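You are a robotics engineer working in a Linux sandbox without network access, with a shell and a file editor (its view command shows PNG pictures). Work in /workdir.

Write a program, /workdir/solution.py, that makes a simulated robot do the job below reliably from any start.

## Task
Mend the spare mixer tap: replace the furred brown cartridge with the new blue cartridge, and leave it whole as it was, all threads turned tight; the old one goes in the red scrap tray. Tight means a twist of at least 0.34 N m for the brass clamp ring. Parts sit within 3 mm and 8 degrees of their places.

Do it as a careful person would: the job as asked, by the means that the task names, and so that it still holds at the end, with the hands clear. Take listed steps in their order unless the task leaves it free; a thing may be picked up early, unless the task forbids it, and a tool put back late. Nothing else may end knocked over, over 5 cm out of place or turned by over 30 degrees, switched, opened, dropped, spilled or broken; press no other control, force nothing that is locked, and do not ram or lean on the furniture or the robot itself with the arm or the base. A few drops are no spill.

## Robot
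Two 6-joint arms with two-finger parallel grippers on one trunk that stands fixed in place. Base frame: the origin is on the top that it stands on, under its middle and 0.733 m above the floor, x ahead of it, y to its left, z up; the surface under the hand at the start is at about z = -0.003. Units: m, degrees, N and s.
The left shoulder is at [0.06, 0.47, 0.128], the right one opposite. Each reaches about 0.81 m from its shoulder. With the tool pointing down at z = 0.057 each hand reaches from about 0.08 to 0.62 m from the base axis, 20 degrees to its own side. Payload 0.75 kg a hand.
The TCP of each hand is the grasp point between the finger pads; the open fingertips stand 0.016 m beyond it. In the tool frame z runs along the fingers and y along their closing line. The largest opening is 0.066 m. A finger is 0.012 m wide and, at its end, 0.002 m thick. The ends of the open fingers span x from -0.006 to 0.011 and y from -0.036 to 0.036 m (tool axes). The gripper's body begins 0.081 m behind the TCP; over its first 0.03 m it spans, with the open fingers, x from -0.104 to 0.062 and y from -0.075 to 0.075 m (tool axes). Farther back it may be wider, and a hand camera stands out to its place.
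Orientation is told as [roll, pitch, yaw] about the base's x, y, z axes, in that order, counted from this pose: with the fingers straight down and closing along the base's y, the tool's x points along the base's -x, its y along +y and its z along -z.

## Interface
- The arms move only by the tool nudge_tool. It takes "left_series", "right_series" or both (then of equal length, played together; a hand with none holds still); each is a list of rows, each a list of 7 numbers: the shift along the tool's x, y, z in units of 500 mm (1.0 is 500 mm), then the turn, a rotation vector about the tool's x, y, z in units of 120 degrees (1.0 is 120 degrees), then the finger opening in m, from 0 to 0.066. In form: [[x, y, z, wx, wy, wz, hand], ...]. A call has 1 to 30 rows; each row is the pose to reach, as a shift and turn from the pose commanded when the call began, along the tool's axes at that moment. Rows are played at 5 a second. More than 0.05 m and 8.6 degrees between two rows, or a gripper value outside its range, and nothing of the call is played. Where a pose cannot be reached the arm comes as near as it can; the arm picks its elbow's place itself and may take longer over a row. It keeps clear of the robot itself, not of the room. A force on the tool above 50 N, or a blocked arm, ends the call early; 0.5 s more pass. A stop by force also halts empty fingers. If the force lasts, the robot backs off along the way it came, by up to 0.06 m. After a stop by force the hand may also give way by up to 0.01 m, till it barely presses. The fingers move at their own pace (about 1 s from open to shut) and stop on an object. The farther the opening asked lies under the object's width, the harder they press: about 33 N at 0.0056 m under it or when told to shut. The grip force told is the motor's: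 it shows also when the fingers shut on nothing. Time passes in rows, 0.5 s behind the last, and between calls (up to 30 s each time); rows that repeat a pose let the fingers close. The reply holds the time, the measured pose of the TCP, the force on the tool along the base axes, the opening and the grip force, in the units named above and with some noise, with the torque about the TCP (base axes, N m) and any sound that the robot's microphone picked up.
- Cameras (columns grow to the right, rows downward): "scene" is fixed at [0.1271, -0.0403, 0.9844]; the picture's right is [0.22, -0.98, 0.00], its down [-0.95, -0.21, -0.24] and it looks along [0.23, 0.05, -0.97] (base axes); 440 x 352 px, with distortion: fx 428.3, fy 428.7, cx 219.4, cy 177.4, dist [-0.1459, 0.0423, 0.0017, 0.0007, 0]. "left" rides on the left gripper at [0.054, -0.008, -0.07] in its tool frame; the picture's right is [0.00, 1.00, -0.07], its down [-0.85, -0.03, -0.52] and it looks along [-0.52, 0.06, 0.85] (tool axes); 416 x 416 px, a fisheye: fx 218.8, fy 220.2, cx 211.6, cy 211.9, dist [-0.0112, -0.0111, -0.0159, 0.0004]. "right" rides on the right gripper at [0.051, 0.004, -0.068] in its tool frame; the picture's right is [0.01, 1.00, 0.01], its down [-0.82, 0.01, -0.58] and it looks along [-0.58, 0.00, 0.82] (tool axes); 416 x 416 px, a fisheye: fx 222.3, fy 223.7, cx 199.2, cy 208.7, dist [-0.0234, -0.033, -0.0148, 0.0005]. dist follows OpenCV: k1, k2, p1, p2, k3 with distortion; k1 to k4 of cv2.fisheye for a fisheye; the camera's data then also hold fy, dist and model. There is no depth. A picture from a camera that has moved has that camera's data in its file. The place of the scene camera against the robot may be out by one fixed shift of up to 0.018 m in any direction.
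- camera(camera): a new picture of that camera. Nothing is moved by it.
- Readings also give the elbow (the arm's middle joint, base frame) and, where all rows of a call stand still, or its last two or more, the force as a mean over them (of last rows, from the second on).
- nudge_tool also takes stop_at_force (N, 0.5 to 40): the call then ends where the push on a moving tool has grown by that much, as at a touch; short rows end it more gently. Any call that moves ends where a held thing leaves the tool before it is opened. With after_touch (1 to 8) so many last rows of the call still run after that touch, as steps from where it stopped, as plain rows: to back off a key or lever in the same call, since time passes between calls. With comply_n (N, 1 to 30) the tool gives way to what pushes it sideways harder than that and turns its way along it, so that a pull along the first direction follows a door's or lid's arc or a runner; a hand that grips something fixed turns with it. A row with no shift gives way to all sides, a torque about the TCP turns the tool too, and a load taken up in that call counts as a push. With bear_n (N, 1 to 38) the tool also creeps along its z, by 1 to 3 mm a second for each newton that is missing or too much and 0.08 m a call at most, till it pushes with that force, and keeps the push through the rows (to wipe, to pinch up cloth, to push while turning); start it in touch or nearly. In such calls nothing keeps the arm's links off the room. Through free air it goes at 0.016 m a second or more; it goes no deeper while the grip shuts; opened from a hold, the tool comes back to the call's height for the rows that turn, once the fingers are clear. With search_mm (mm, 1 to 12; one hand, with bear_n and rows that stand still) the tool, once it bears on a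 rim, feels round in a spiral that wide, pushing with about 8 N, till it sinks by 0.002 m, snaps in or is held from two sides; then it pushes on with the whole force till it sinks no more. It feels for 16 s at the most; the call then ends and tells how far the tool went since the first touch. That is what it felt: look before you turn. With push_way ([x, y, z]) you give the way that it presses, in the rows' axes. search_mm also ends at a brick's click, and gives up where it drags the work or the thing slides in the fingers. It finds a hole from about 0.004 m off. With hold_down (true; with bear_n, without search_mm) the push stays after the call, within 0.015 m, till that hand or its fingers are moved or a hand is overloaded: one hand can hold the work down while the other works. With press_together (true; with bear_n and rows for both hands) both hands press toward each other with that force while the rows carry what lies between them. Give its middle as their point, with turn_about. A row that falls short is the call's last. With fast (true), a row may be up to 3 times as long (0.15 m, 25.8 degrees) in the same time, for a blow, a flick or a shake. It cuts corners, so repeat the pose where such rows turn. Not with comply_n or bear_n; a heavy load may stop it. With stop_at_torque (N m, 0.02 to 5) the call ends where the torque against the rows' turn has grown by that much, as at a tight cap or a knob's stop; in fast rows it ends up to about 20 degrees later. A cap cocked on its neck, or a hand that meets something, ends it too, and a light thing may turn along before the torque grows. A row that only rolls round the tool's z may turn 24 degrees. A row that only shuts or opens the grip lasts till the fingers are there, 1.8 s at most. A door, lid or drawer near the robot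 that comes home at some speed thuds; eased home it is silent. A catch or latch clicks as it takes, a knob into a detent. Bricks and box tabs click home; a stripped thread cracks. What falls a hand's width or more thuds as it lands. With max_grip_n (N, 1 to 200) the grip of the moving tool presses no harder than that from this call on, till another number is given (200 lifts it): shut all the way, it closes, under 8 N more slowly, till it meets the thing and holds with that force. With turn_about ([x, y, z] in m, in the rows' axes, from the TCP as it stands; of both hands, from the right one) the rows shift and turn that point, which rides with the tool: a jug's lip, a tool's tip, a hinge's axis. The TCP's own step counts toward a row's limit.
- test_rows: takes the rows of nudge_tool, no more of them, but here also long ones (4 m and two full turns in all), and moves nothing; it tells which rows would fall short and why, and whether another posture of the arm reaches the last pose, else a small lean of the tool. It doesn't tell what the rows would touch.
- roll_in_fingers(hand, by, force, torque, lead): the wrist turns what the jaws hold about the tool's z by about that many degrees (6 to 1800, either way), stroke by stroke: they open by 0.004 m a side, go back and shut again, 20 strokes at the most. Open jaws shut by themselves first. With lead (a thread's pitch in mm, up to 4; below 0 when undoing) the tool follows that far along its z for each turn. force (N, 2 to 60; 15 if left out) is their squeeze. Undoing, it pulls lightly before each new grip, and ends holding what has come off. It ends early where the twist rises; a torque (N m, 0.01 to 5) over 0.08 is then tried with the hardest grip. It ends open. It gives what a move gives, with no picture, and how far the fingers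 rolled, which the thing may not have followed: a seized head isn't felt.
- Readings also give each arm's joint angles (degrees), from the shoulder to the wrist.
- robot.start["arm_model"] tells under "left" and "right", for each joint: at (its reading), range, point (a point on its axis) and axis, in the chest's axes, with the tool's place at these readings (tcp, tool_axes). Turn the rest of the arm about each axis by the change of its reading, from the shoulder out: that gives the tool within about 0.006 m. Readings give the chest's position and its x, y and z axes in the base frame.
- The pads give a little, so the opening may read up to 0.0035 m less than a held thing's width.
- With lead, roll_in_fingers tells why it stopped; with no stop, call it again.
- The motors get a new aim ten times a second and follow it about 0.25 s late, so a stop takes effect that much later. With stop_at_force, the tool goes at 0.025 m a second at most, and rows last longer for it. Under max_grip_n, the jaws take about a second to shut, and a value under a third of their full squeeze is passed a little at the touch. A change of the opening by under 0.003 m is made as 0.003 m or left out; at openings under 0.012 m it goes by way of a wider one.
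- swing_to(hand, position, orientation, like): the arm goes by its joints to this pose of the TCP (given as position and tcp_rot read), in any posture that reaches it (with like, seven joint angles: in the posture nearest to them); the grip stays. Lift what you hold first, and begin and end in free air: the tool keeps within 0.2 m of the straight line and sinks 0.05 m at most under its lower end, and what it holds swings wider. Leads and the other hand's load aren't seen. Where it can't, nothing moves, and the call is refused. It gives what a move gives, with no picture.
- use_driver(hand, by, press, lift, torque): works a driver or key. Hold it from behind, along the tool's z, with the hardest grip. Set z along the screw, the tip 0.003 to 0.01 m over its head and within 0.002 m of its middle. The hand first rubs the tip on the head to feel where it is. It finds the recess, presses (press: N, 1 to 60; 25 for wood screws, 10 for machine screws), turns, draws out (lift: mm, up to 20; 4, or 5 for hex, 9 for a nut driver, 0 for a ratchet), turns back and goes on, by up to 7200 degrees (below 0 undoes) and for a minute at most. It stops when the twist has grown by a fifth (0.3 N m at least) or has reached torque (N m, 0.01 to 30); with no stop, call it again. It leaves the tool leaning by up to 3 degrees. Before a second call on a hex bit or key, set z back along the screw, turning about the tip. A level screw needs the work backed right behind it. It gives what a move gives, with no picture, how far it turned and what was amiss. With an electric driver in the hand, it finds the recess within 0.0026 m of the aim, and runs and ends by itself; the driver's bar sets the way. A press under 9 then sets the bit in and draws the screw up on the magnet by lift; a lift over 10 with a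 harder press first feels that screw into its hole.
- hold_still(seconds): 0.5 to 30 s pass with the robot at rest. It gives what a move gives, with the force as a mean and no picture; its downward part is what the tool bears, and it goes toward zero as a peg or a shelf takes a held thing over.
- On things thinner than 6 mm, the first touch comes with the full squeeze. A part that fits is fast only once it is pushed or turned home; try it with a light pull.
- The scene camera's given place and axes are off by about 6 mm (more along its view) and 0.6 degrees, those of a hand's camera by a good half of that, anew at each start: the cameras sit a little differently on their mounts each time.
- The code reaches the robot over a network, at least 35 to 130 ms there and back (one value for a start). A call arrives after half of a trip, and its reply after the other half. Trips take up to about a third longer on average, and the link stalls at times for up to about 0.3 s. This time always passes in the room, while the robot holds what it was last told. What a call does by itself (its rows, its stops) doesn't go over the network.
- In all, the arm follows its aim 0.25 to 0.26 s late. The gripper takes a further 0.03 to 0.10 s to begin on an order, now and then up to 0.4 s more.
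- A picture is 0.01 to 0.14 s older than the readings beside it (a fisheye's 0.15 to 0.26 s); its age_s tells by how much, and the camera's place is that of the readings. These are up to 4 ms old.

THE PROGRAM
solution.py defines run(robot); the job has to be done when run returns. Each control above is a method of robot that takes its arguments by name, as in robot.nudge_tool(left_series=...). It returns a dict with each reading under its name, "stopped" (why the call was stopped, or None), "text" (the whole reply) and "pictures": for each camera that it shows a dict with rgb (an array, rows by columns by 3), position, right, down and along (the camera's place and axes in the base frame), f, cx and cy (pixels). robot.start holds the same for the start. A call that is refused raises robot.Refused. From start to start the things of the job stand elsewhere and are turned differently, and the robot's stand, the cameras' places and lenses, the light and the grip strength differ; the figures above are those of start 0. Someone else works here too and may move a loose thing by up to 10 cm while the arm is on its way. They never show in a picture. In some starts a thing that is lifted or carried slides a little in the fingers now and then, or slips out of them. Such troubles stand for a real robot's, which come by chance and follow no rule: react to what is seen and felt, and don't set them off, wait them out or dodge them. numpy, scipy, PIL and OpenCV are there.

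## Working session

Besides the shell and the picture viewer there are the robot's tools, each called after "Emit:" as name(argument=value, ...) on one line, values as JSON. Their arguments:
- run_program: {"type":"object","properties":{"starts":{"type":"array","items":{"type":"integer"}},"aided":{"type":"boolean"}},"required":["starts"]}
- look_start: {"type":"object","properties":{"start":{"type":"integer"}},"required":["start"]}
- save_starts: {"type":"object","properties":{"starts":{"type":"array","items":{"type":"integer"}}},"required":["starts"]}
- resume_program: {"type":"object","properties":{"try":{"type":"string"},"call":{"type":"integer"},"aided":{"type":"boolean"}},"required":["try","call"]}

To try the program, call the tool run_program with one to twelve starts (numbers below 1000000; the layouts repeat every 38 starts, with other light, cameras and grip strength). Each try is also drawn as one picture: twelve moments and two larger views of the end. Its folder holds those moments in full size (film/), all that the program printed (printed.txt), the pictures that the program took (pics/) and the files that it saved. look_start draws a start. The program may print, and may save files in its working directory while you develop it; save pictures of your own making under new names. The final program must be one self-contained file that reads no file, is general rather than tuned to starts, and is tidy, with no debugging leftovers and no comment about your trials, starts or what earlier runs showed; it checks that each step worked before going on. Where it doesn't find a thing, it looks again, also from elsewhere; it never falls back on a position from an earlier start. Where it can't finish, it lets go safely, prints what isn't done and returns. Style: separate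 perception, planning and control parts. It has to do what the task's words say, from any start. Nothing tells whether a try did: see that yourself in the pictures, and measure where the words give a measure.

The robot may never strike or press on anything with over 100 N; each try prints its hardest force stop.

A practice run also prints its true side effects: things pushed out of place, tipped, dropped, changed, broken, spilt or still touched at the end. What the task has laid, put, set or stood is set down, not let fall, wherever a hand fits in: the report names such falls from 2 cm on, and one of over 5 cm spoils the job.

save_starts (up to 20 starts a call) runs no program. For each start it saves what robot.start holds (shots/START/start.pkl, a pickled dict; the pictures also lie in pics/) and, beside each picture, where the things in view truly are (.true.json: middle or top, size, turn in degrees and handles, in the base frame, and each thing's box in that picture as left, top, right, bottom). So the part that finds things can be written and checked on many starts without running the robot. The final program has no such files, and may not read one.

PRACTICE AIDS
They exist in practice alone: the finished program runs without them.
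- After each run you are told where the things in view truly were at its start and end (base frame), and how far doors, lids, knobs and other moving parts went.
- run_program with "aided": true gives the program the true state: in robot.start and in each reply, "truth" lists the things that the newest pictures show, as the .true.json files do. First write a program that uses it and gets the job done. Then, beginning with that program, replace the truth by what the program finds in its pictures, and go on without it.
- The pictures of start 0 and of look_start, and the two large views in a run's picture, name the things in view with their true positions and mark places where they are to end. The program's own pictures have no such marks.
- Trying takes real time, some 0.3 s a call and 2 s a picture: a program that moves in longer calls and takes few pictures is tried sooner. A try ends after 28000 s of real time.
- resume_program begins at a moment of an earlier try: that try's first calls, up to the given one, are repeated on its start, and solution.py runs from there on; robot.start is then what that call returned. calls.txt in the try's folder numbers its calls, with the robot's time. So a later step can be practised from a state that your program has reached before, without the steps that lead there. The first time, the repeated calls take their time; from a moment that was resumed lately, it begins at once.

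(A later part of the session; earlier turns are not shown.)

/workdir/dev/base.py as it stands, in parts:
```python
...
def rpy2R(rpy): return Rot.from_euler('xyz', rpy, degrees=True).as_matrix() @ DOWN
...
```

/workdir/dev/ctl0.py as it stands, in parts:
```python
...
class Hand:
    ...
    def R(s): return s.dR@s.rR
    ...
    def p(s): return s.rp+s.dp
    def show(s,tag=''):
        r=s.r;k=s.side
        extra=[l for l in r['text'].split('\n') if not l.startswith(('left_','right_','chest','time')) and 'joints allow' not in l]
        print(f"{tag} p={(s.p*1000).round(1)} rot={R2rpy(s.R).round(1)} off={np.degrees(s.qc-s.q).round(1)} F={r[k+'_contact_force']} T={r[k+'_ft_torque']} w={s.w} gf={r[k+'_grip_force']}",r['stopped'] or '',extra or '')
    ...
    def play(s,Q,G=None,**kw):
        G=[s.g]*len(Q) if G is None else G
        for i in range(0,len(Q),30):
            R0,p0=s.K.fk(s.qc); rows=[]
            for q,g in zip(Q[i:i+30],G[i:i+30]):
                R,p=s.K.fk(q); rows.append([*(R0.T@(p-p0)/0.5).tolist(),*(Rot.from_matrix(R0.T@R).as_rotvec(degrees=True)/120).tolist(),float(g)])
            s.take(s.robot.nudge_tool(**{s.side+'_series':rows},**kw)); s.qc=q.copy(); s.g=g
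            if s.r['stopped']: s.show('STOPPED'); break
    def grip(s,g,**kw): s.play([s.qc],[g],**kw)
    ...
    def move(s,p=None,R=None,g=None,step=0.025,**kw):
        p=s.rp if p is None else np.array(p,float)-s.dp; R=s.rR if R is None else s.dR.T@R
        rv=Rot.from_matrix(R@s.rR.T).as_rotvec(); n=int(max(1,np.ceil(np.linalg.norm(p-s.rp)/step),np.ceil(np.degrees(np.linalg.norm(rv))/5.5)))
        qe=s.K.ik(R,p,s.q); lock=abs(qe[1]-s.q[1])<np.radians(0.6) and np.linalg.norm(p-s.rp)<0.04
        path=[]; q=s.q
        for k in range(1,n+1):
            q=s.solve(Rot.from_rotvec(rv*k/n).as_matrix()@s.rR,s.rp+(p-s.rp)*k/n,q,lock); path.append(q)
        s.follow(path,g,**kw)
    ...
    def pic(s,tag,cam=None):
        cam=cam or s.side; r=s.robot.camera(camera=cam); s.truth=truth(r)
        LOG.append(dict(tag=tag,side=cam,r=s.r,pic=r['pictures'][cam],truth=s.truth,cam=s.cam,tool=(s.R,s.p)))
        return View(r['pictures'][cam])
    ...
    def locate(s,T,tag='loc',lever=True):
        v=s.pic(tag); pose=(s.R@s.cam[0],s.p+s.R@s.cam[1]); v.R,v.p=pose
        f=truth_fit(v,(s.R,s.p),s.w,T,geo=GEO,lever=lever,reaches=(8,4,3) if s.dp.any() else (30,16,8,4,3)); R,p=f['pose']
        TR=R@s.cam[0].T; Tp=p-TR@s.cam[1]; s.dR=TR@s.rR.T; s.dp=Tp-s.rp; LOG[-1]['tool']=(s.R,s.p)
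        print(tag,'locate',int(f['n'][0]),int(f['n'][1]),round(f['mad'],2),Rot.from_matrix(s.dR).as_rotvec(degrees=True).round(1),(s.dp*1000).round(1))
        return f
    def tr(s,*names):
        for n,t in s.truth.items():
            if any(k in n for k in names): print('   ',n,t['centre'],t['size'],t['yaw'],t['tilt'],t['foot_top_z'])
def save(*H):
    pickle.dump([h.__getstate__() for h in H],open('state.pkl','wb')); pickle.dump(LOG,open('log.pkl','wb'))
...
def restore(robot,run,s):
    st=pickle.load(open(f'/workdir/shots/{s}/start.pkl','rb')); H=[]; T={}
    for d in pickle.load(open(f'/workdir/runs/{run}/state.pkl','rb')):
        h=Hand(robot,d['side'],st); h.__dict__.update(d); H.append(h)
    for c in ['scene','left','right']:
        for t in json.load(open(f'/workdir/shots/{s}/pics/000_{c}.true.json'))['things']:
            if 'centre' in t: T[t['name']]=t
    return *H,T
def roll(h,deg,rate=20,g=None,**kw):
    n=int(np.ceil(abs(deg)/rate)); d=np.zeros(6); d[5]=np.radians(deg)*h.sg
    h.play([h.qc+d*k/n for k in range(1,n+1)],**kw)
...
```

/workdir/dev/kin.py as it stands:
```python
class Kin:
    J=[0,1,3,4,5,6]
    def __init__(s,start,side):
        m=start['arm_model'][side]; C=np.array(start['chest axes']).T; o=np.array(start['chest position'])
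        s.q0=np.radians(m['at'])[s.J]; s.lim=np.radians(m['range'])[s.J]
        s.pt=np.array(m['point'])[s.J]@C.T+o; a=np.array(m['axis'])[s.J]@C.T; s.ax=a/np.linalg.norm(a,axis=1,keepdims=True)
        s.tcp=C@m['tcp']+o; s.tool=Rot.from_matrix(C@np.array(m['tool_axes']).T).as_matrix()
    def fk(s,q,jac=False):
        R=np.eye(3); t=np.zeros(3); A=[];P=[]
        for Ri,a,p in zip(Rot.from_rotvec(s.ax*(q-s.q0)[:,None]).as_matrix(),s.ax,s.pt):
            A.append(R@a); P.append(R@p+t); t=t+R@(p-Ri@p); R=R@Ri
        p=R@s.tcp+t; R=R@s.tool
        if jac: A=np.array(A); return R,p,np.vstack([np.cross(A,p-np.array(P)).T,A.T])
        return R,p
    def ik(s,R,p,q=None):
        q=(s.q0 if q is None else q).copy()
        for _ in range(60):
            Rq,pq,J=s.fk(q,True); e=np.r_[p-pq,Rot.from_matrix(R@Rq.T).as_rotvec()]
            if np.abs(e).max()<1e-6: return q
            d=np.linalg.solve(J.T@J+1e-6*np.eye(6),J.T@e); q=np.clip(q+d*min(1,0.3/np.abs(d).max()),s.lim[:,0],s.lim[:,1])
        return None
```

Emit:
resume_program(try="010_start0", call=280, aided=true)

```text
start 0: the program ran to its end; ended at 356 s after 87 calls; force stops 0; side effects: tap old is still touched; picture: runs/014_start0/film.png
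truly, at the start (base frame, m): new blue cartridge middle [0.331, 0.169, 0.041], turned -8.0 degrees; chrome cover middle [0.375, 0.047, 0.105], turned -85.0 degrees; tap lever middle [0.343, 0.045, 0.146], turned -85.0 degrees; red scrap tray top [0.425, -0.164, 0.011], turned 101.0 degrees; spare mixer tap middle [0.344, 0.045, 0.053], turned -85.0 degrees; red scrap tray middle [0.425, -0.164, 0.019], turned 101.0 degrees; mixer work board middle [0.345, 0.045, 0.002], turned -85.0 degrees; mixer tap leaflet middle [0.62, 0.137, 0.12], turned -82.0 degrees
truly, at the end (base frame, m): new blue cartridge middle [0.331, 0.169, 0.041], turned -8.0 degrees; brass clamp ring middle [0.229, 0.201, 0.018], turned 40.0 degrees; chrome cover middle [0.419, 0.252, 0.025], turned -84.0 degrees; tap lever middle [0.29, 0.279, 0.023], turned -85.0 degrees; furred brown cartridge middle [0.356, 0.07, 0.181], turned -85.0 degrees; red scrap tray top [0.425, -0.164, 0.011], turned 101.0 degrees; spare mixer tap middle [0.344, 0.047, 0.053], turned -85.0 degrees; mixer work board middle [0.345, 0.045, 0.002], turned -85.0 degrees; red scrap tray middle [0.425, -0.164, 0.019], turned 101.0 degrees; mixer tap leaflet middle [0.62, 0.137, 0.12], turned -82.0 degrees
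0.18] q [ 0.1  -5.99  2.43  0.21 -1.14  0.02] [ 0.08 -6.11  2.66  0.22 -1.32 -0.  ] p [-7.2  7.1 39.4]
s cmd [ 0.14 -5.86  1.62  0.17 -0.82  0.18] q [ 0.11 -5.79  2.58  0.25 -1.12  0.05] [ 0.08 -5.81  2.56  0.32 -1.12 -0.  ] p [-7.5  7.1 36.9]
s cmd [ 0.14 -5.56  1.62  0.17 -0.82  0.18] q [ 0.1  -5.58  2.47  0.12 -0.96  0.03] [ 0.08 -5.61  2.56  0.12 -1.12 -0.  ] p [-7.   7.4 35.6]
s cmd [ 0.14 -5.26  1.62  0.17 -0.82  0.18] q [ 0.08 -5.01  2.45  0.21 -1.02  0.03] [ 0.08 -5.01  2.56  0.22 -1.12 -0.  ] p [-6.5  6.5 30.8]
s cmd [ 0.14 -4.96  1.62  0.17 -0.82  0.18] q [ 0.1  -4.92  2.4   0.17 -0.97  0.06] [ 0.08 -5.01  2.56  0.22 -1.12 -0.  ] p [-6.5  6.4 30.3]
s cmd [ 0.14 -4.66  1.62  0.17 -0.82  0.18] q [ 0.09 -4.36  2.19  0.26 -0.82  0.07] [ 0.08 -4.41  2.26  0.22 -0.92 -0.  ] p [-6.2  5.6 26.6]
s cmd [ 0.14 -4.36  1.62  0.17 -0.82  0.18] q [ 0.07 -4.26  2.21  0.12 -0.9   0.04] [ 0.08 -4.31  2.26  0.12 -1.02 -0.  ] p [-5.5  5.7 25.6]
s cmd [ 0.14 -4.06  1.62  0.17 -0.82  0.18] q [ 0.12 -4.15  2.19  0.08 -0.9   0.09] [ 0.08 -4.21  2.36  0.12 -1.02 -0.  ] p [-5.6  5.4 24.8]
s cmd [ 0.14 -3.76  1.62  0.17 -0.82  0.18] q [ 0.12 -3.43  2.23  0.17 -0.95  0.01] [ 0.18 -3.51  2.36  0.12 -1.02 -0.  ] p [-5.3  4.5 18.3]
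s cmd [ 0.14 -3.46  1.62  0.17 -0.82  0.18] q [ 0.12 -3.43  2.25  0.17 -0.97  0.01] [ 0.18 -3.51  2.36  0.12 -1.02 -0.  ] p [-5.3  4.5 18.2]
S cmd [ 0.14 -8.26  1.62  0.17 -0.82  0.18] q [ 0.11 -5.61  1.98  0.12 -0.89  0.02] [ 0.08 -5.71  2.16  0.12 -0.92 -0.  ] p [-6.4  6.5 38.5]
S cmd [ 0.14 -3.46  1.62  0.17 -0.82  0.18] q [ 0.12 -2.92  1.78  0.22 -0.65  0.02] [ 0.08 -2.91  1.86  0.22 -0.62 -0.  ] p [-4.9  3.7 16.2]
S cmd [ 0.14 -8.26  1.62  0.17 -0.82  0.18] q [ 0.11 -5.54  1.48  0.12 -0.46  0.01] [ 0.08 -5.61  1.66  0.12 -0.62 -0.  ] p [-6.4  6.5 40.5]
S cmd [ 0.14 -3.46  1.62  0.17 -0.82  0.18] q [ 0.15 -3.42  2.25  0.13 -1.11  0.04] [ 0.18 -3.51  2.46  0.12 -1.22  0.1 ] p [-5.1  4.  18.1]
S cmd [ 0.14 -8.26  1.62  0.17 -0.82  0.18] q [ 0.1  -6.07  2.36  0.15 -0.9   0.12] [ 0.08 -6.11  2.46  0.22 -1.02 -0.  ] p [-7.5  7.8 40.4]
S cmd [ 0.14 -3.46  1.62  0.17 -0.82  0.18] q [ 0.1  -3.27  2.48  0.13 -1.04  0.1 ] [ 0.08 -3.31  2.56  0.22 -1.02 -0.  ] p [-5.2  4.9 15.6]
S cmd [ 0.14 -8.26  1.62  0.17 -0.82  0.18] q [ 0.06 -5.62  1.93  0.25 -0.65 -0.01] [ 0.08 -5.71  2.16  0.22 -0.72 -0.  ] p [-6.9  7.  38.8]
S cmd [ 0.14 -3.46  1.62  0.17 -0.82  0.18] q [ 0.11 -3.56  2.3   0.17 -1.11 -0.  ] [ 0.08 -3.51  2.26  0.22 -1.12 -0.  ] p [-5.1  4.4 19.1]
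```

```bash
cd /workdir && cat runs/014_start0/printed.txt | tr -s ' '
```

```text
same cmd [ 0.14 -3.46 1.62 0.17 -0.82 0.18] q [-0.01 -0. 0.18 0.04 -0.04 -0.1 ] [-0.02 -0.01 0.16 0.02 -0.02 -0.1 ] p [-0.3 0.3 -0.9]
same cmd [ 0.14 -3.46 1.62 0.17 -0.82 0.18] q [-0.01 -0. 0.18 0.04 -0.04 -0.1 ] [-0.02 -0.01 0.16 0.02 -0.02 -0.1 ] p [-0.3 0.3 -0.9]
same cmd [ 0.14 -3.46 1.62 0.17 -0.82 0.18] q [-0.01 -0. 0.18 0.04 -0.04 -0.1 ] [-0.02 -0.01 0.26 0.02 -0.02 -0.1 ] p [-0.3 0.3 -0.9]
same cmd [ 0.14 -3.46 1.62 0.17 -0.82 0.18] q [-0.01 -0. 0.18 0.04 -0.04 -0.1 ] [-0.02 -0.01 0.26 0.02 -0.02 -0.1 ] p [-0.3 0.3 -0.9]
same cmd [ 0.14 -3.46 1.62 0.17 -0.82 0.18] q [-0.01 -0. 0.18 0.04 -0.04 -0.1 ] [-0.02 -0.01 0.26 0.02 -0.02 -0.1 ] p [-0.3 0.3 -0.9]
same cmd [ 0.14 -3.46 1.62 0.17 -0.82 0.18] q [-0.01 -0. 0.18 0.04 -0.04 -0.1 ] [-0.02 -0.01 0.26 0.02 -0.02 -0.1 ] p [-0.3 0.3 -0.9]
w cmd [ 0.14 -3.46 1.62 0.17 -0.74 0.18] q [-0.02 -0.31 0.56 0.04 -0.12 -0.12] [-0.02 -0.41 0.76 0.02 -0.22 -0.1 ] p [-0.9 1.3 -0.2]
w cmd [ 0.14 -3.46 1.62 0.17 -0.66 0.18] q [ 0.01 -0.7 1.07 -0.05 -0.28 -0.08] [-0.02 -0.81 1.16 0.02 -0.32 -0.1 ] p [-1.7 2.4 0.6]
w cmd [ 0.14 -3.46 1.62 0.17 -0.58 0.18] q [-0.02 -0.66 1. 0.04 -0.21 -0.11] [-0.02 -0.81 1.26 0.02 -0.32 -0.1 ] p [-1.7 2.4 0.6]
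w cmd [ 0.14 -3.46 1.62 0.17 -0.5 0.18] q [-0. -1.24 2.03 -0.05 -0.71 -0.09] [-0.02 -1.21 1.96 0.02 -0.72 -0.1 ] p [-2.8 4.1 0.3]
w cmd [ 0.14 -3.46 1.62 0.17 -0.42 0.18] q [-0. -1.37 2.21 -0.05 -0.76 -0.09] [-0.02 -1.41 2.26 0.02 -0.72 -0.1 ] p [-3.1 4.5 0.5]
w cmd [ 0.14 -3.46 1.62 0.17 -0.34 0.18] q [-0.01 -1.31 2.09 0.22 -0.34 -0.09] [-0.02 -1.41 2.26 0.22 -0.42 -0.1 ] p [-4.4 4.8 0.6]
w cmd [ 0.14 -3.46 1.62 0.17 -0.26 0.18] q [-0.01 -1.28 2.2 0.22 -0.47 -0.09] [-0.02 -1.41 2.36 0.22 -0.62 -0.1 ] p [-4.3 4.7 -0.2]
w cmd [ 0.14 -3.46 1.62 0.17 -0.18 0.18] q [-0.01 -1.28 2.2 0.22 -0.47 -0.09] [-0.02 -1.41 2.46 0.22 -0.62 -0.1 ] p [-4.3 4.7 -0.2]
w cmd [ 0.14 -3.46 1.62 0.17 -0.1 0.18] q [-0.03 -1.36 2.34 0.22 -0.31 -0.11] [-0.02 -1.41 2.36 0.22 -0.32 -0.1 ] p [-4.8 5.7 -0.2]
w cmd [ 0.14 -3.46 1.62 0.17 -0.02 0.18] q [-0.03 -1.4 2.38 0.22 -0.32 -0.11] [-0.02 -1.41 2.36 0.22 -0.32 -0.1 ] p [-4.9 5.8 -0.1]
w cmd [ 0.14 -3.46 1.62 0.17 0.06 0.18] q [-0.03 -1.4 2.38 0.22 -0.32 -0.11] [-0.02 -1.41 2.36 0.22 -0.32 -0.1 ] p [-4.9 5.8 -0.1]
w cmd [ 0.14 -3.46 1.62 0.17 0.14 0.18] q [-0.03 -1.4 2.38 0.22 -0.32 -0.11] [-0.02 -1.41 2.36 0.22 -0.32 -0.1 ] p [-4.9 5.8 -0.1]
w cmd [ 0.14 -3.46 1.62 0.17 0.22 0.18] q [ 0. -1.47 2.6 0.14 -0.28 -0.08] [-0.02 -1.51 2.66 0.22 -0.32 -0.1 ] p [-5.4 6.5 -0.6]
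w cmd [ 0.14 -3.46 1.62 0.17 0.3 0.18] q [ 0. -1.47 2.6 0.14 -0.28 -0.08] [-0.02 -1.51 2.66 0.22 -0.32 -0.1 ] p [-5.4 6.5 -0.6]
w cmd [ 0.14 -3.46 1.62 0.17 0.38 0.18] q [ 0.01 -1.41 2.52 0.09 0.06 -0.08] [-0.02 -1.51 2.66 0.12 -0.02 -0.1 ] p [-5.8 7.3 -0.6]
w cmd [ 0.14 -3.46 1.62 0.17 0.46 0.18] q [ 0.01 -1.41 2.52 0.09 0.06 -0.08] [-0.02 -1.51 2.66 0.12 -0.02 -0.1 ] p [-5.8 7.3 -0.6]
w cmd [ 0.14 -3.46 1.62 0.17 0.54 0.18] q [ 0.01 -1.41 2.52 0.09 0.06 -0.08] [-0.02 -1.51 2.66 0.12 -0.02 -0.1 ] p [-5.8 7.3 -0.6]
w cmd [ 0.14 -3.46 1.62 0.17 0.62 0.18] q [ 0.01 -1.41 2.52 0.09 0.06 -0.08] [-0.02 -1.51 2.66 0.12 -0.02 -0.1 ] p [-5.8 7.3 -0.6]
w cmd [ 0.14 -3.46 1.62 0.17 0.7 0.18] q [ 0.01 -1.41 2.52 0.09 0.06 -0.08] [-0.02 -1.51 2.66 0.12 -0.02 -0.1 ] p [-5.8 7.3 -0.6]
w cmd [ 0.14 -3.46 1.62 0.17 0.78 0.18] q [ 0.01 -1.41 2.48 0.09 0.32 -0.08] [-0.02 -1.51 2.66 0.12 0.18 -0.1 ] p [-6.3 7.9 -0.4]
w cmd [ 0.14 -3.46 1.62 0.17 0.7 0.18] q [ 0.01 -1.43 2.52 0.09 0.52 -0.09] [-0.02 -1.51 2.66 0.12 0.38 -0.1 ] p [-6.8 8.6 -0.4]
w cmd [ 0.14 -3.46 1.62 0.17 0.62 0.18] q [ 0.01 -1.43 2.48 0.09 0.56 -0.09] [-0.02 -1.51 2.66 0.12 0.48 -0.1 ] p [-6.8 8.6 -0.2]
w cmd [ 0.14 -3.46 1.62 0.17 0.54 0.18] q [ 0.01 -1.43 2.48 0.09 0.56 -0.09] [-0.02 -1.51 2.56 0.12 0.48 -0.1 ] p [-6.8 8.6 -0.2]
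w cmd [ 0.14 -3.46 1.62 0.17 0.46 0.18] q [-0. -1.46 2.19 0.09 0.66 -0.1 ] [-0.02 -1.51 2.16 0.12 0.68 -0.1 ] p [-6.4 8.2 1.6]
w cmd [ 0.14 -3.46 1.62 0.17 0.38 0.18] q [-0. -1.46 2.19 0.09 0.66 -0.1 ] [-0.02 -1.51 2.16 0.12 0.68 -0.1 ] p [-6.4 8.2 1.6]
w cmd [ 0.14 -3.46 1.62 0.17 0.3 0.18] q [ 0.13 -1.42 2.07 0.09 0.74 0.03] [ 0.08 -1.51 2.16 0.12 0.68 -0. ] p [-7.2 7.4 1.8]
w cmd [ 0.14 -3.46 1.62 0.17 0.22 0.18] q [ 0.1 -1.42 1.85 0.09 0.74 -0. ] [ 0.08 -1.51 1.96 0.12 0.68 -0. ] p [-6.6 7. 3. ]
w cmd [ 0.14 -3.46 1.62 0.17 0.14 0.18] q [ 0.1 -1.42 1.85 0.09 0.74 -0. ] [ 0.08 -1.51 1.96 0.12 0.68 -0. ] p [-6.6 7. 3. ]
w cmd [ 0.14 -3.46 1.62 0.17 0.06 0.18] q [ 0.1 -1.42 1.85 0.09 0.74 -0. ] [ 0.08 -1.51 1.96 0.12 0.68 -0. ] p [-6.6 7. 3. ]
w cmd [ 0.14 -3.46 1.62 0.17 -0.02 0.18] q [ 0.12 -1.46 2.23 0.27 -0.19 0.05] [ 0.08 -1.51 2.26 0.32 -0.22 -0. ] p [-6.1 4.9 1.2]
w cmd [ 0.14 -3.46 1.62 0.17 -0.1 0.18] q [ 0.12 -1.46 2.23 0.27 -0.19 0.05] [ 0.08 -1.51 2.26 0.32 -0.22 -0. ] p [-6.1 4.9 1.2]
w cmd [ 0.14 -3.46 1.62 0.17 -0.18 0.18] q [ 0.12 -1.46 2.23 0.27 -0.19 0.05] [ 0.08 -1.51 2.26 0.32 -0.22 -0. ] p [-6.1 4.9 1.2]
w cmd [ 0.14 -3.46 1.62 0.17 -0.26 0.18] q [ 0.09 -1.43 2.17 0.27 -0.16 0.01] [ 0.08 -1.51 2.26 0.32 -0.22 -0. ] p [-5.8 5. 1.3]
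w cmd [ 0.14 -3.46 1.62 0.17 -0.34 0.18] q [ 0.09 -1.43 2.17 0.27 -0.16 0.01] [ 0.08 -1.51 2.26 0.32 -0.22 -0. ] p [-5.8 5. 1.3]
w cmd [ 0.14 -3.46 1.62 0.17 -0.42 0.18] q [ 0.09 -1.39 1.81 0.27 -0.06 0.01] [ 0.08 -1.51 1.96 0.32 -0.22 -0. ] p [-5.3 4.3 2.8]
w cmd [ 0.14 -3.46 1.62 0.17 -0.5 0.18] q [ 0.08 -1.41 1.85 0.31 -0.16 0. ] [ 0.08 -1.51 1.96 0.32 -0.22 -0. ] p [-5.2 4.1 2.8]
w cmd [ 0.14 -3.46 1.62 0.17 -0.58 0.18] q [ 0.08 -1.41 1.85 0.31 -0.16 0. ] [ 0.08 -1.51 1.96 0.32 -0.22 -0. ] p [-5.2 4.1 2.8]
w cmd [ 0.14 -3.46 1.62 0.17 -0.66 0.18] q [ 0.08 -1.41 1.85 0.31 -0.16 0. ] [ 0.08 -1.51 1.96 0.32 -0.22 -0. ] p [-5.2 4.1 2.8]
w cmd [ 0.14 -3.46 1.62 0.17 -0.74 0.18] q [ 0.08 -1.41 1.85 0.31 -0.16 0. ] [ 0.08 -1.51 1.96 0.32 -0.22 -0. ] p [-5.2 4.1 2.8]
w cmd [ 0.14 -3.46 1.62 0.17 -0.82 0.18] q [ 0.13 -1.47 1.93 0. -0.68 0.04] [ 0.08 -1.51 1.96 0.02 -0.72 -0. ] p [-3.8 3.3 2.9]
s cmd [ 0.14 -3.76 1.62 0.17 -0.82 0.18] q [ 0.15 -1.5 2.12 0. -0.84 0.07] [ 0.08 -1.51 2.06 0.02 -0.92 -0. ] p [-4. 3.2 2.1]
s cmd [ 0.14 -4.06 1.62 0.17 -0.82 0.18] q [ 0.08 -1.66 1.99 0.18 -0.91 0. ] [ 0.08 -1.71 2.16 0.22 -1.02 -0. ] p [-3.7 2.8 4.2]
s cmd [ 0.14 -4.36 1.62 0.17 -0.82 0.18] q [ 0.06 -1.74 2.1 0.22 -1.03 -0.01] [ 0.08 -1.71 2.16 0.22 -1.02 -0. ] p [-3.7 2.8 4.3]
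s cmd [ 0.14 -4.66 1.62 0.17 -0.82 0.18] q [ 0.1 -2.2 2.12 0.09 -0.99 0.01] [ 0.08 -2.21 2.16 0.12 -1.02 -0. ] p [-3.9 3.4 8.2]
s cmd [ 0.14 -4.96 1.62 0.17 -0.82 0.18] q [ 0.1 -2.26 2.13 0.09 -0.94 0.11] [ 0.08 -2.31 2.16 0.12 -0.92 -0. ] p [-4.1 3.6 8.7]
s cmd [ 0.14 -5.26 1.62 0.17 -0.82 0.18] q [ 0.07 -2.58 1.88 -0. -0.64 0.07] [ 0.08 -2.71 2.16 0.02 -0.82 -0. ] p [-4. 4.4 12.8]
s cmd [ 0.14 -5.56 1.62 0.17 -0.82 0.18] q [ 0.06 -3.09 2.17 0.08 -0.82 0.05] [ 0.08 -3.11 2.16 0.12 -0.82 -0. ] p [-4.6 4.9 15.7]
s cmd [ 0.14 -5.86 1.62 0.17 -0.82 0.18] q [ 0.08 -3.33 2.04 0.22 -0.72 0.07] [ 0.08 -3.31 2.16 0.22 -0.82 -0. ] p [-5.2 4.7 18.4]
s cmd [ 0.14 -6.16 1.62 0.17 -0.82 0.18] q [ 0.11 -3.92 2.2 0.08 -0.92 0.08] [ 0.08 -3.91 2.26 0.12 -0.92 -0. ] p [-5.3 5.2 22.7]
s cmd [ 0.14 -6.46 1.62 0.17 -0.82 0.18] q [ 0.13 -4.12 2.13 0.17 -0.83 0.1 ] [ 0.08 -4.21 2.26 0.22 -0.92 -0. ] p [-5.9 5.2 24.8]
s cmd [ 0.14 -6.76 1.62 0.17 -0.82 0.18] q [ 0.11 -4.25 2.18 0.26 -0.92 0.09] [ 0.08 -4.31 2.26 0.32 -0.92 -0. ] p [-6. 5.1 25.7]
s cmd [ 0.14 -7.06 1.62 0.17 -0.82 0.18] q [ 0.09 -4.82 2.32 0.17 -0.98 0.05] [ 0.08 -4.81 2.26 0.22 -0.92 -0. ] p [-6.2 6.1 29.9]
s cmd [ 0.14 -7.36 1.62 0.17 -0.82 0.18] q [ 0.1 -4.97 2.09 0.16 -0.83 0.05] [ 0.08 -5.01 2.26 0.22 -0.92 -0. ] p [-6.3 6.1 32.4]
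s cmd [ 0.14 -7.66 1.62 0.17 -0.82 0.18] q [ 0.15 -5.58 2.35 0.29 -0.97 0.09] [ 0.08 -5.61 2.46 0.32 -1.02 -0. ] p [-7.6 6.5 36.3]
s cmd [ 0.14 -7.96 1.62 0.17 -0.82 0.18] q [ 0.09 -5.81 2.32 0.3 -0.94 0.02] [ 0.08 -5.91 2.56 0.32 -1.12 -0. ] p [-7.4 7.1 38.4]
s cmd [ 0.14 -8.26 1.62 0.17 -0.82 0.18] q [ 0.1 -6.05 2.55 0.25 -1.05 0.02] [ 0.08 -6.11 2.66 0.22 -1.12 -0. ] p [-7.7 7.6 39.3]
s cmd [ 0.14 -7.96 1.62 0.17 -0.82 0.18] q [ 0.1 -6.05 2.55 0.25 -1.05 0.02] [ 0.08 -6.11 2.66 0.22 -1.12 -0. ] p [-7.7 7.6 39.3]
s cmd [ 0.14 -7.66 1.62 0.17 -0.82 0.18] q [ 0.08 -6.06 2.56 0.25 -1.06 0.01] [ 0.08 -6.11 2.66 0.22 -1.12 -0. ] p [-7.6 7.7 39.3]
s cmd [ 0.14 -7.36 1.62 0.17 -0.82 0.18] q [ 0.11 -5.99 2.45 0.16 -1.06 0.03] [ 0.08 -6.11 2.66 0.22 -1.22 -0. ] p [-7.3 7.4 39.3]
s cmd [ 0.14 -7.06 1.62 0.17 -0.82 0.18] q [ 0.1 -5.98 2.42 0.21 -0.92 0.02] [ 0.08 -6.11 2.66 0.22 -1.02 -0. ] p [-7.6 7.7 39.3]
s cmd [ 0.14 -6.76 1.62 0.17 -0.82 0.18] q [ 0.1 -6.08 2.58 0.21 -1.19 0.02] [ 0.08 -6.11 2.66 0.22 -1.22 -0. ] p [-7.4 7.4 39.4]
s cmd [ 0.14 -6.46 1.62 0.17 -0.82 0.18] q [ 0.1 -6.08 2.58 0.21 -1.19 0.02] [ 0.08 -6.11 2.56 0.22 -1.22 -0. ] p [-7.4 7.4 39.4]
s cmd [ 0.14 -6.16 1.62 0.17 -0.82 0.18] q [ 0.1 -5.99 2.43 0.21 -1.14 0.02] [ 0.08 -6.11 2.66 0.22 -1.32 -0. ] p [-7.2 7.1 39.4]
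s cmd [ 0.14 -5.86 1.62 0.17 -0.82 0.18] q [ 0.11 -5.79 2.58 0.25 -1.12 0.05] [ 0.08 -5.81 2.56 0.32 -1.12 -0. ] p [-7.5 7.1 36.9]
s cmd [ 0.14 -5.56 1.62 0.17 -0.82 0.18] q [ 0.1 -5.58 2.47 0.12 -0.96 0.03] [ 0.08 -5.61 2.56 0.12 -1.12 -0. ] p [-7. 7.4 35.6]
s cmd [ 0.14 -5.26 1.62 0.17 -0.82 0.18] q [ 0.08 -5.01 2.45 0.21 -1.02 0.03] [ 0.08 -5.01 2.56 0.22 -1.12 -0. ] p [-6.5 6.5 30.8]
s cmd [ 0.14 -4.96 1.62 0.17 -0.82 0.18] q [ 0.1 -4.92 2.4 0.17 -0.97 0.06] [ 0.08 -5.01 2.56 0.22 -1.12 -0. ] p [-6.5 6.4 30.3]
s cmd [ 0.14 -4.66 1.62 0.17 -0.82 0.18] q [ 0.09 -4.36 2.19 0.26 -0.82 0.07] [ 0.08 -4.41 2.26 0.22 -0.92 -0. ] p [-6.2 5.6 26.6]
s cmd [ 0.14 -4.36 1.62 0.17 -0.82 0.18] q [ 0.07 -4.26 2.21 0.12 -0.9 0.04] [ 0.08 -4.31 2.26 0.12 -1.02 -0. ] p [-5.5 5.7 25.6]
s cmd [ 0.14 -4.06 1.62 0.17 -0.82 0.18] q [ 0.12 -4.15 2.19 0.08 -0.9 0.09] [ 0.08 -4.21 2.36 0.12 -1.02 -0. ] p [-5.6 5.4 24.8]
s cmd [ 0.14 -3.76 1.62 0.17 -0.82 0.18] q [ 0.12 -3.43 2.23 0.17 -0.95 0.01] [ 0.18 -3.51 2.36 0.12 -1.02 -0. ] p [-5.3 4.5 18.3]
s cmd [ 0.14 -3.46 1.62 0.17 -0.82 0.18] q [ 0.12 -3.43 2.25 0.17 -0.97 0.01] [ 0.18 -3.51 2.36 0.12 -1.02 -0. ] p [-5.3 4.5 18.2]
S cmd [ 0.14 -8.26 1.62 0.17 -0.82 0.18] q [ 0.11 -5.61 1.98 0.12 -0.89 0.02] [ 0.08 -5.71 2.16 0.12 -0.92 -0. ] p [-6.4 6.5 38.5]
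S cmd [ 0.14 -3.46 1.62 0.17 -0.82 0.18] q [ 0.12 -2.92 1.78 0.22 -0.65 0.02] [ 0.08 -2.91 1.86 0.22 -0.62 -0. ] p [-4.9 3.7 16.2]
S cmd [ 0.14 -8.26 1.62 0.17 -0.82 0.18] q [ 0.11 -5.54 1.48 0.12 -0.46 0.01] [ 0.08 -5.61 1.66 0.12 -0.62 -0. ] p [-6.4 6.5 40.5]
S cmd [ 0.14 -3.46 1.62 0.17 -0.82 0.18] q [ 0.15 -3.42 2.25 0.13 -1.11 0.04] [ 0.18 -3.51 2.46 0.12 -1.22 0.1 ] p [-5.1 4. 18.1]
S cmd [ 0.14 -8.26 1.62 0.17 -0.82 0.18] q [ 0.1 -6.07 2.36 0.15 -0.9 0.12] [ 0.08 -6.11 2.46 0.22 -1.02 -0. ] p [-7.5 7.8 40.4]
S cmd [ 0.14 -3.46 1.62 0.17 -0.82 0.18] q [ 0.1 -3.27 2.48 0.13 -1.04 0.1 ] [ 0.08 -3.31 2.56 0.22 -1.02 -0. ] p [-5.2 4.9 15.6]
S cmd [ 0.14 -8.26 1.62 0.17 -0.82 0.18] q [ 0.06 -5.62 1.93 0.25 -0.65 -0.01] [ 0.08 -5.71 2.16 0.22 -0.72 -0. ] p [-6.9 7. 38.8]
S cmd [ 0.14 -3.46 1.62 0.17 -0.82 0.18] q [ 0.11 -3.56 2.3 0.17 -1.11 -0. ] [ 0.08 -3.51 2.26 0.22 -1.12 -0. ] p [-5.1 4.4 19.1]
```

```bash
cd /workdir && cat >> dev/ctl0.py <<'E'
def nudge(h,d,w=(0,0,0),n=1,**kw):
    R0,p0=h.K.fk(h.qc); h.play([h.K.ik(Rot.from_rotvec(np.array(w)*k/n).as_matrix()@R0,p0+np.array(d)*k/n,h.qc) for k in range(1,n+1)],**kw)
def settle(h,p,R,tol=0.0004,ztol=0.002,n=14):
    for i in range(n):
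        e=np.array(p)-h.p; w=Rot.from_matrix(R@h.R.T).as_rotvec()
        if np.hypot(*e[:2])<tol and abs(e[2])<ztol and np.linalg.norm(w)<0.015: break
        if np.linalg.norm(e)>0.006 or np.linalg.norm(w)>0.05: h.move(p,R,learn=False)
        else: nudge(h,e*0.7,w*0.5)
    print('settle',i,((p-h.p)*1000).round(1))
def lower(h,p,R,step=0.0025,fmax=12):
    out=[]
    for i in range(40):
        e=np.array(p)-h.p; w=Rot.from_matrix(R@h.R.T).as_rotvec()
        if e[2]>-0.0003: break
        nudge(h,[*np.clip(e[:2]*0.6,-0.001,0.001),-step],w*0.4); F=h.r[h.side+'_contact_force'][2]; e=(h.p-p)*1000
        out.append(f"{e[0]:.1f},{e[1]:.1f},{h.p[2]*1000:.1f}:{F:.0f}{h.r.get('heard','')}")
        if F>fmax: break
    print('lower',' '.join(out))
E
cat > dev/e5.py <<'E'
def run(robot):
    L,Rr,T=restore(robot,'010_start0',0); R=rpy2R([0,0,5]); c=np.array([0.375,0.05,0]); T['spare mixer tap']['centre'][1]=0.0473
    L.lo=np.radians([-0.15,-2.2,-0.8,-0.15,-0.3,-0.3]); L.hi=np.radians([0.15,-0.2,0.1,0.15,0.3,0.3])
    try:
        Rr.move([0.30,-0.10,0.13],rpy2R([0,-55,65]))
        settle(L,c+[0,0,0.155],R); L.locate(T,lever=False); L.tr('brown')
        settle(L,c+[0,0,0.149],R); L.locate(T,lever=False); L.tr('brown')
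        lower(L,c+[0,0,0.11],R); L.pic('in'); L.tr('brown')
        roll(L,6,3); L.show(); roll(L,-12,3); L.show(); roll(L,6,3); L.show()
        L.grip(0.066); L.move(c+[0,0,0.18],R,learn=False); L.locate(T,lever=False); L.tr('brown','ring')
        g=np.array([0.229,0.201,0]); L.move(g+[0,0,0.17],R,learn=False); L.locate(T,lever=False)
        settle(L,g+[0,0,0.10],R); L.locate(T,lever=False)
        settle(L,g+[0,0,0.06],R); L.pic('ring'); lower(L,g+[0,0,0.027],R); L.pic('ring'); L.grip(0.0); L.pic('ring'); L.tr('ring'); L.show()
        L.move(g+[0,0,0.18],R,learn=False); L.move(c+[0,0,0.18],R,learn=False); L.locate(T,lever=False); L.tr('ring'); L.show()
        settle(L,c+[0,0,0.172],R); L.locate(T,lever=False); L.tr('ring'); L.show()
    finally: save(L,Rr)
E
cat dev/base.py dev/vis0.py dev/kin.py dev/ctl0.py dev/e5.py > solution.py
```

```text
(no output)
```

Emit:
resume_program(try="010_start0", call=280, aided=true)

```text
start 0: the program ran to its end; ended at 348 s after 99 calls; force stops 0; side effects: tap ring is still touched; picture: runs/015_start0/film.png
truly, at the start (base frame, m): new blue cartridge middle [0.331, 0.169, 0.041], turned -8.0 degrees; chrome cover middle [0.375, 0.047, 0.105], turned -85.0 degrees; tap lever middle [0.343, 0.045, 0.146], turned -85.0 degrees; red scrap tray top [0.425, -0.164, 0.011], turned 101.0 degrees; spare mixer tap middle [0.344, 0.045, 0.053], turned -85.0 degrees; red scrap tray middle [0.425, -0.164, 0.019], turned 101.0 degrees; mixer work board middle [0.345, 0.045, 0.002], turned -85.0 degrees; mixer tap leaflet middle [0.62, 0.137, 0.12], turned -82.0 degrees
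truly, at the end (base frame, m): new blue cartridge middle [0.331, 0.169, 0.041], turned -8.0 degrees; brass clamp ring middle [0.375, 0.047, 0.163], turned 40.0 degrees; chrome cover middle [0.419, 0.252, 0.025], turned -84.0 degrees; tap lever middle [0.29, 0.279, 0.023], turned -85.0 degrees; furred brown cartridge middle [0.375, 0.05, 0.113], turned -85.0 degrees; red scrap tray top [0.425, -0.164, 0.011], turned 101.0 degrees; spare mixer tap middle [0.344, 0.047, 0.053], turned -85.0 degrees; mixer work board middle [0.345, 0.045, 0.002], turned -85.0 degrees; red scrap tray middle [0.425, -0.164, 0.019], turned 101.0 degrees; mixer tap leaflet middle [0.62, 0.137, 0.12], turned -82.0 degrees
3 [ 0.7 -0.3 -0.1]
loc locate 119 43 0.11 [-0.8  0.8 -5. ] [ 0.3 -0.9 -0.5]
    furred brown cartridge [0.374, 0.05, 0.14] [0.031, 0.031, 0.069] -85.0 0 [0.106, 0.175]
lower -0.3,-0.5,149.5:3 -0.0,-0.9,146.1:6 1.1,-0.7,145.2:6 0.5,0.2,139.0:6 -0.0,0.5,138.1:6 -0.0,0.5,138.1:9 -0.1,0.6,138.1:10 -0.1,0.6,138.1:9 -0.1,0.6,138.1:-4 -0.1,0.6,138.1:7 -0.5,-0.1,135.7:7 -0.2,0.0,134.4:-5 -0.3,0.0,133.2:-0 0.2,-0.8,132.6:8 0.4,-0.6,128.0:8 -0.3,-0.2,127.0:-3 -0.3,-0.2,127.0:7 0.1,-0.3,124.9:9 -0.0,-0.4,122.1:7 0.4,-0.5,121.7:18
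    furred brown cartridge [0.374, 0.05, 0.113] [0.031, 0.031, 0.069] -85.0 0 [0.078, 0.147]
 p=[375.8  49.1 121.7] rot=[-0.4 -0.1  9.9] off=[-0.   0.   0.4 -0.1 -0.4  1.2] F=[3.2, -2.8, 13.8] T=[-0.06, -0.05, -0.26] w=0.029 gf=33.0  
 p=[375.6  49.3 121.7] rot=[-0.6 -0.2 -0.1] off=[-0.   0.2  0.  -0.2 -0.  -0.8] F=[-1.1, 0.8, 8.6] T=[-0.28, -0.09, 0.18] w=0.029 gf=33.5  
 p=[376.   49.5 121.7] rot=[-0.5 -0.4  4.1] off=[-0.   0.2  0.   0.  -0.   0.9] F=[6.7, -10.0, 14.3] T=[0.42, 0.35, -0.12] w=0.029 gf=33.0  
loc locate 122 69 0.12 [-1.1  0.7 -4.9] [ 0.1  0.5 -2.4]
    brass clamp ring [0.229, 0.201, 0.018] [0.048, 0.048, 0.024] 40.0 0 [0.007, 0.03]
    furred brown cartridge [0.375, 0.05, 0.113] [0.031, 0.031, 0.069] -85.0 1 [0.078, 0.147]
loc locate 78 65 0.11 [-0.8  0.6 -4.5] [-0.3 -1.8 -1. ]
settle 2 [0.1 0.3 0.6]
loc locate 25 53 0.09 [-0.9  0.4 -4.1] [-2.2  1.2 -0.6]
settle 6 [0.4 0.1 1.1]
lower -0.7,0.1,58.1:6 -0.4,-0.2,56.8:6 -0.3,-0.2,54.0:6 -0.1,-0.2,52.0:7 -0.6,0.5,48.9:5 0.1,-0.4,46.8:7 0.2,0.4,44.2:5 0.7,-0.3,42.0:6 -0.1,0.6,38.9:8 0.4,-0.3,36.5:8 -0.2,-0.1,34.5:7 -0.3,-0.2,31.5:6 0.6,-0.2,29.9:6 0.4,-0.1,27.6:6 0.3,0.2,24.7:6
    brass clamp ring [0.23, 0.2, 0.018] [0.048, 0.048, 0.024] 40.0 0 [0.007, 0.03]
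 p=[229.1 201.5  24. ] rot=[-0.1 -0.1  5.2] off=[ 0.1  0.1 -0.1  0.1 -0.1  0.1] F=[-0.4, 0.7, 4.7] T=[-0.08, 0.0, 0.02] w=0.0468 gf=32.5  
loc locate 120 73 0.1 [-1.3  0.6 -5. ] [-2.1  2.4  0.7]
    brass clamp ring [0.375, 0.048, 0.171] [0.048, 0.048, 0.024] 39.0 0 [0.159, 0.183]
 p=[373.5  51.3 178. ] rot=[0.  0.3 3.7] off=[-0.3  0.  -1.8 -0.   0.8 -0. ] F=[-16.9, 22.6, -11.1] T=[-0.31, -0.13, 0.03] w=0.0468 gf=32.6  
settle 13 [0.4 0.3 2.4]
loc locate 120 59 0.1 [-1.1  0.8 -4.9] [-0.   0.1 -0.7]
    brass clamp ring [0.375, 0.047, 0.163] [0.048, 0.048, 0.024] 40.0 0 [0.151, 0.175]
 p=[376.7  47.4 168.2] rot=[0.4 0.3 5.3] off=[ 0.1 -1.8 -1.2 -0.4  0.5 -0. ] F=[-7.1, 10.7, -10.3] T=[-0.37, -0.21, -0.03] w=0.0468 gf=32.9
```

```bash
cd /workdir && head -14 runs/015_start0/printed.txt | tr -s ' '; tail -1 runs/015_start0/calls.txt | cut -c1-200
```

```text
settle 7 [-0.1 -0.3 0.7]
loc locate 119 47 0.1 [-0.9 0.8 -4.9] [ 0.2 -0.4 -0.9]
 furred brown cartridge [0.375, 0.05, 0.145] [0.031, 0.031, 0.069] -85.0 1 [0.111, 0.18]
settle 13 [ 0.7 -0.3 -0.1]
loc locate 119 43 0.11 [-0.8 0.8 -5. ] [ 0.3 -0.9 -0.5]
 furred brown cartridge [0.374, 0.05, 0.14] [0.031, 0.031, 0.069] -85.0 0 [0.106, 0.175]
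lower -0.3,-0.5,149.5:3 -0.0,-0.9,146.1:6 1.1,-0.7,145.2:6 0.5,0.2,139.0:6 -0.0,0.5,138.1:6 -0.0,0.5,138.1:9 -0.1,0.6,138.1:10 -0.1,0.6,138.1:9 -0.1,0.6,138.1:-4 -0.1,0.6,138.1:7 -0.5,-0.1,135.7:7 -0.2,0.0,134.4:-5 -0.3,0.0,133.2:-0 0.2,-0.8,132.6:8 0.4,-0.6,128.0:8 -0.3,-0.2,127.0:-3 -0.3,-0.2,127.0:7 0.1,-0.3,124.9:9 -0.0,-0.4,122.1:7 0.4,-0.5,121.7:18
 furred brown cartridge [0.374, 0.05, 0.113] [0.031, 0.031, 0.069] -85.0 0 [0.078, 0.147]
 p=[375.8 49.1 121.7] rot=[-0.4 -0.1 9.9] off=[-0. 0. 0.4 -0.1 -0.4 1.2] F=[3.2, -2.8, 13.8] T=[-0.06, -0.05, -0.26] w=0.029 gf=33.0 
 p=[375.6 49.3 121.7] rot=[-0.6 -0.2 -0.1] off=[-0. 0.2 0. -0.2 -0. -0.8] F=[-1.1, 0.8, 8.6] T=[-0.28, -0.09, 0.18] w=0.029 gf=33.5 
 p=[376. 49.5 121.7] rot=[-0.5 -0.4 4.1] off=[-0. 0.2 0. 0. -0. 0.9] F=[6.7, -10.0, 14.3] T=[0.42, 0.35, -0.12] w=0.029 gf=33.0 
loc locate 122 69 0.12 [-1.1 0.7 -4.9] [ 0.1 0.5 -2.4]
 brass clamp ring [0.229, 0.201, 0.018] [0.048, 0.048, 0.024] 40.0 0 [0.007, 0.03]
 furred brown cartridge [0.375, 0.05, 0.113] [0.031, 0.031, 0.069] -85.0 1 [0.078, 0.147]
379 348.1 s camera
```

```bash
cd /workdir && cat > dev/e6.py <<'E'
def run(robot):
    L,Rr,T=restore(robot,'015_start0',0); R=rpy2R([0,0,5]); c=np.array([0.375,0.05,0]); T['spare mixer tap']['centre'][1]=0.0473
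    import io,contextlib
    L.move([0.35,0.11,0.16],R,learn=False)
    def loc(tag):
        with contextlib.redirect_stdout(io.StringIO()): L.locate(T,lever=False)
        q=L.K.ik(L.R,L.p,L.q); print(tag,np.degrees(L.q).round(2),np.degrees(q-L.q).round(2),(L.dp*1000).round(1))
    loc('0')
    for j in range(6):
        e=np.zeros(6); e[j]=np.radians(1); a=3 if j==1 else 2
        for d in (-a,a,0.0,-a/4,-a/4,-a/4,a*0.75):
            L.play([L.qc+d*e*k/3 for k in (1,2,3)]); loc(f'{j} {d:+.1f}')
E
cat dev/base.py dev/vis0.py dev/kin.py dev/ctl0.py dev/e6.py > solution.py
```

```text
(no output)
```

Emit:
resume_program(try="015_start0", call=379, aided=true)

```text
start 0: the program ran to its end; ended at 405 s after 86 calls; force stops 0; side effects: tap ring is still touched; picture: runs/016_start0/film.png
truly, at the start (base frame, m): new blue cartridge middle [0.331, 0.169, 0.041], turned -8.0 degrees; chrome cover middle [0.375, 0.047, 0.105], turned -85.0 degrees; tap lever middle [0.343, 0.045, 0.146], turned -85.0 degrees; red scrap tray top [0.425, -0.164, 0.011], turned 101.0 degrees; spare mixer tap middle [0.344, 0.045, 0.053], turned -85.0 degrees; red scrap tray middle [0.425, -0.164, 0.019], turned 101.0 degrees; mixer work board middle [0.345, 0.045, 0.002], turned -85.0 degrees; mixer tap leaflet middle [0.62, 0.137, 0.12], turned -82.0 degrees
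truly, at the end (base frame, m): new blue cartridge middle [0.327, 0.183, 0.041], turned -15.0 degrees; brass clamp ring middle [0.348, 0.112, 0.164], turned 40.0 degrees; chrome cover middle [0.419, 0.252, 0.025], turned -84.0 degrees; tap lever middle [0.29, 0.279, 0.023], turned -85.0 degrees; furred brown cartridge middle [0.358, 0.093, 0.115], turned -78.0 degrees; red scrap tray top [0.425, -0.164, 0.011], turned 101.0 degrees; spare mixer tap middle [0.329, 0.084, 0.053], turned -77.0 degrees; mixer work board middle [0.345, 0.045, 0.002], turned -85.0 degrees; red scrap tray middle [0.425, -0.164, 0.018], turned 101.0 degrees; mixer tap leaflet middle [0.62, 0.137, 0.12], turned -82.0 degrees
5]
2 -0.5 [51.55 19.71 73.28 -1.34 85.38 61.49] [-0.57 -0.37  0.31  1.25 -0.53 -5.22] [ 0.4 -0.1  1.3]
2 -0.5 [51.53 19.73 73.29 -1.3  85.26 61.47] [-0.52 -0.33  0.25  1.18 -0.51 -5.19] [ 0.5 -0.3  1.4]
2 -0.5 [51.52 19.72 73.19 -1.25 85.28 61.45] [-0.5  -0.25  0.07  1.19 -0.36 -5.16] [ 0.4 -0.7  1.6]
2 +1.5 [51.52 19.69 73.77 -1.26 85.18 61.47] [-0.5  -0.1  -0.22  1.16 -0.24 -5.11] [ 1.  -1.2  2. ]
3 -2.0 [51.51 19.75 73.96 -3.3  85.31 61.54] [-0.53 -0.25  0.08  1.29 -0.45 -5.22] [ 0.4 -0.9  1.4]
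3 +2.0 [51.63 19.76 73.96 -1.59 85.31 61.51] [-0.49 -0.37  0.3   1.05 -0.52 -5.14] [ 0.4 -0.1  1.4]
3 +0.0 [51.65 19.72 74.03 -1.46 85.25 61.52] [-0.48 -0.21  0.04  1.14 -0.34 -5.09] [ 0.5 -0.7  1.4]
3 -0.5 [51.67 19.74 73.98 -1.6  85.54 61.56] [-0.57 -0.39  0.35  1.24 -0.61 -5.2 ] [ 0.5 -0.2  1.2]
3 -0.5 [51.64 19.68 74.07 -1.9  85.22 61.54] [-0.44 -0.19  0.02  1.12 -0.3  -5.1 ] [ 0.2 -0.8  1.4]
3 -0.5 [51.63 19.69 74.03 -2.49 85.28 61.59] [-0.5  -0.38  0.35  1.17 -0.57 -5.2 ] [ 0.1 -0.3  1.1]
3 +1.5 [51.63 19.74 73.98 -1.47 85.49 61.6 ] [-0.5  -0.45  0.45  1.07 -0.66 -5.18] [0.3 0.  1.2]
4 -2.0 [51.65 19.8  73.88 -1.38 84.11 61.6 ] [-0.5  -0.28  0.17  1.11 -0.37 -5.17] [ 0.4 -0.2  1.4]
4 +2.0 [51.61 19.71 74.05 -1.36 85.05 61.58] [-0.52 -0.28  0.13  1.16 -0.5  -5.19] [ 0.7 -0.7  1.5]
4 +0.0 [51.62 19.71 74.05 -1.41 85.14 61.59] [-0.55 -0.27  0.11  1.22 -0.39 -5.26] [ 0.6 -0.4  1.6]
4 -0.5 [51.63 19.7  74.07 -1.41 85.13 61.6 ] [-0.56 -0.27  0.13  1.21 -0.39 -5.28] [ 0.6 -0.3  1.5]
4 -0.5 [51.6  19.79 73.98 -1.27 84.88 61.56] [-0.54 -0.26  0.14  1.15 -0.39 -5.15] [ 0.6 -0.2  1.3]
4 -0.5 [51.62 19.84 73.88 -1.44 84.6  61.59] [-0.52 -0.32  0.24  1.13 -0.46 -5.19] [ 0.5 -0.2  1.3]
4 +1.5 [51.57 19.82 73.92 -1.32 85.21 61.53] [-0.53 -0.21  0.03  1.22 -0.5  -5.16] [ 0.9 -1.1  1.5]
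5 -2.0 [51.53 19.84 73.88 -1.25 85.31 59.49] [-0.44 -0.21  0.01  1.11 -0.33 -5.07] [ 0.3 -0.9  1.6]
5 +2.0 [51.54 19.87 73.84 -1.27 85.36 61.1 ] [-0.47 -0.3   0.18  1.13 -0.47 -5.17] [ 0.3 -0.6  1.4]
5 +0.0 [51.54 19.87 73.84 -1.27 85.36 61.1 ] [-0.49 -0.17 -0.04  1.17 -0.32 -5.13] [ 0.6 -1.   1.6]
5 -0.5 [51.54 19.87 73.84 -1.27 85.36 61.1 ] [-0.47 -0.2   0.01  1.14 -0.36 -5.12] [ 0.5 -1.   1.6]
5 -0.5 [51.55 19.88 73.84 -1.26 85.35 60.4 ] [-0.55 -0.3   0.21  1.18 -0.48 -5.16] [ 0.6 -0.3  1.3]
5 -0.5 [51.55 19.88 74.   -1.27 85.4  60.11] [-0.49 -0.35  0.28  1.14 -0.57 -5.21] [ 0.4 -0.5  1.3]
5 +1.5 [51.54 19.84 74.07 -1.24 85.31 61.19] [-0.46 -0.2   0.05  1.1  -0.36 -5.21] [ 0.5 -0.8  1.4]
```

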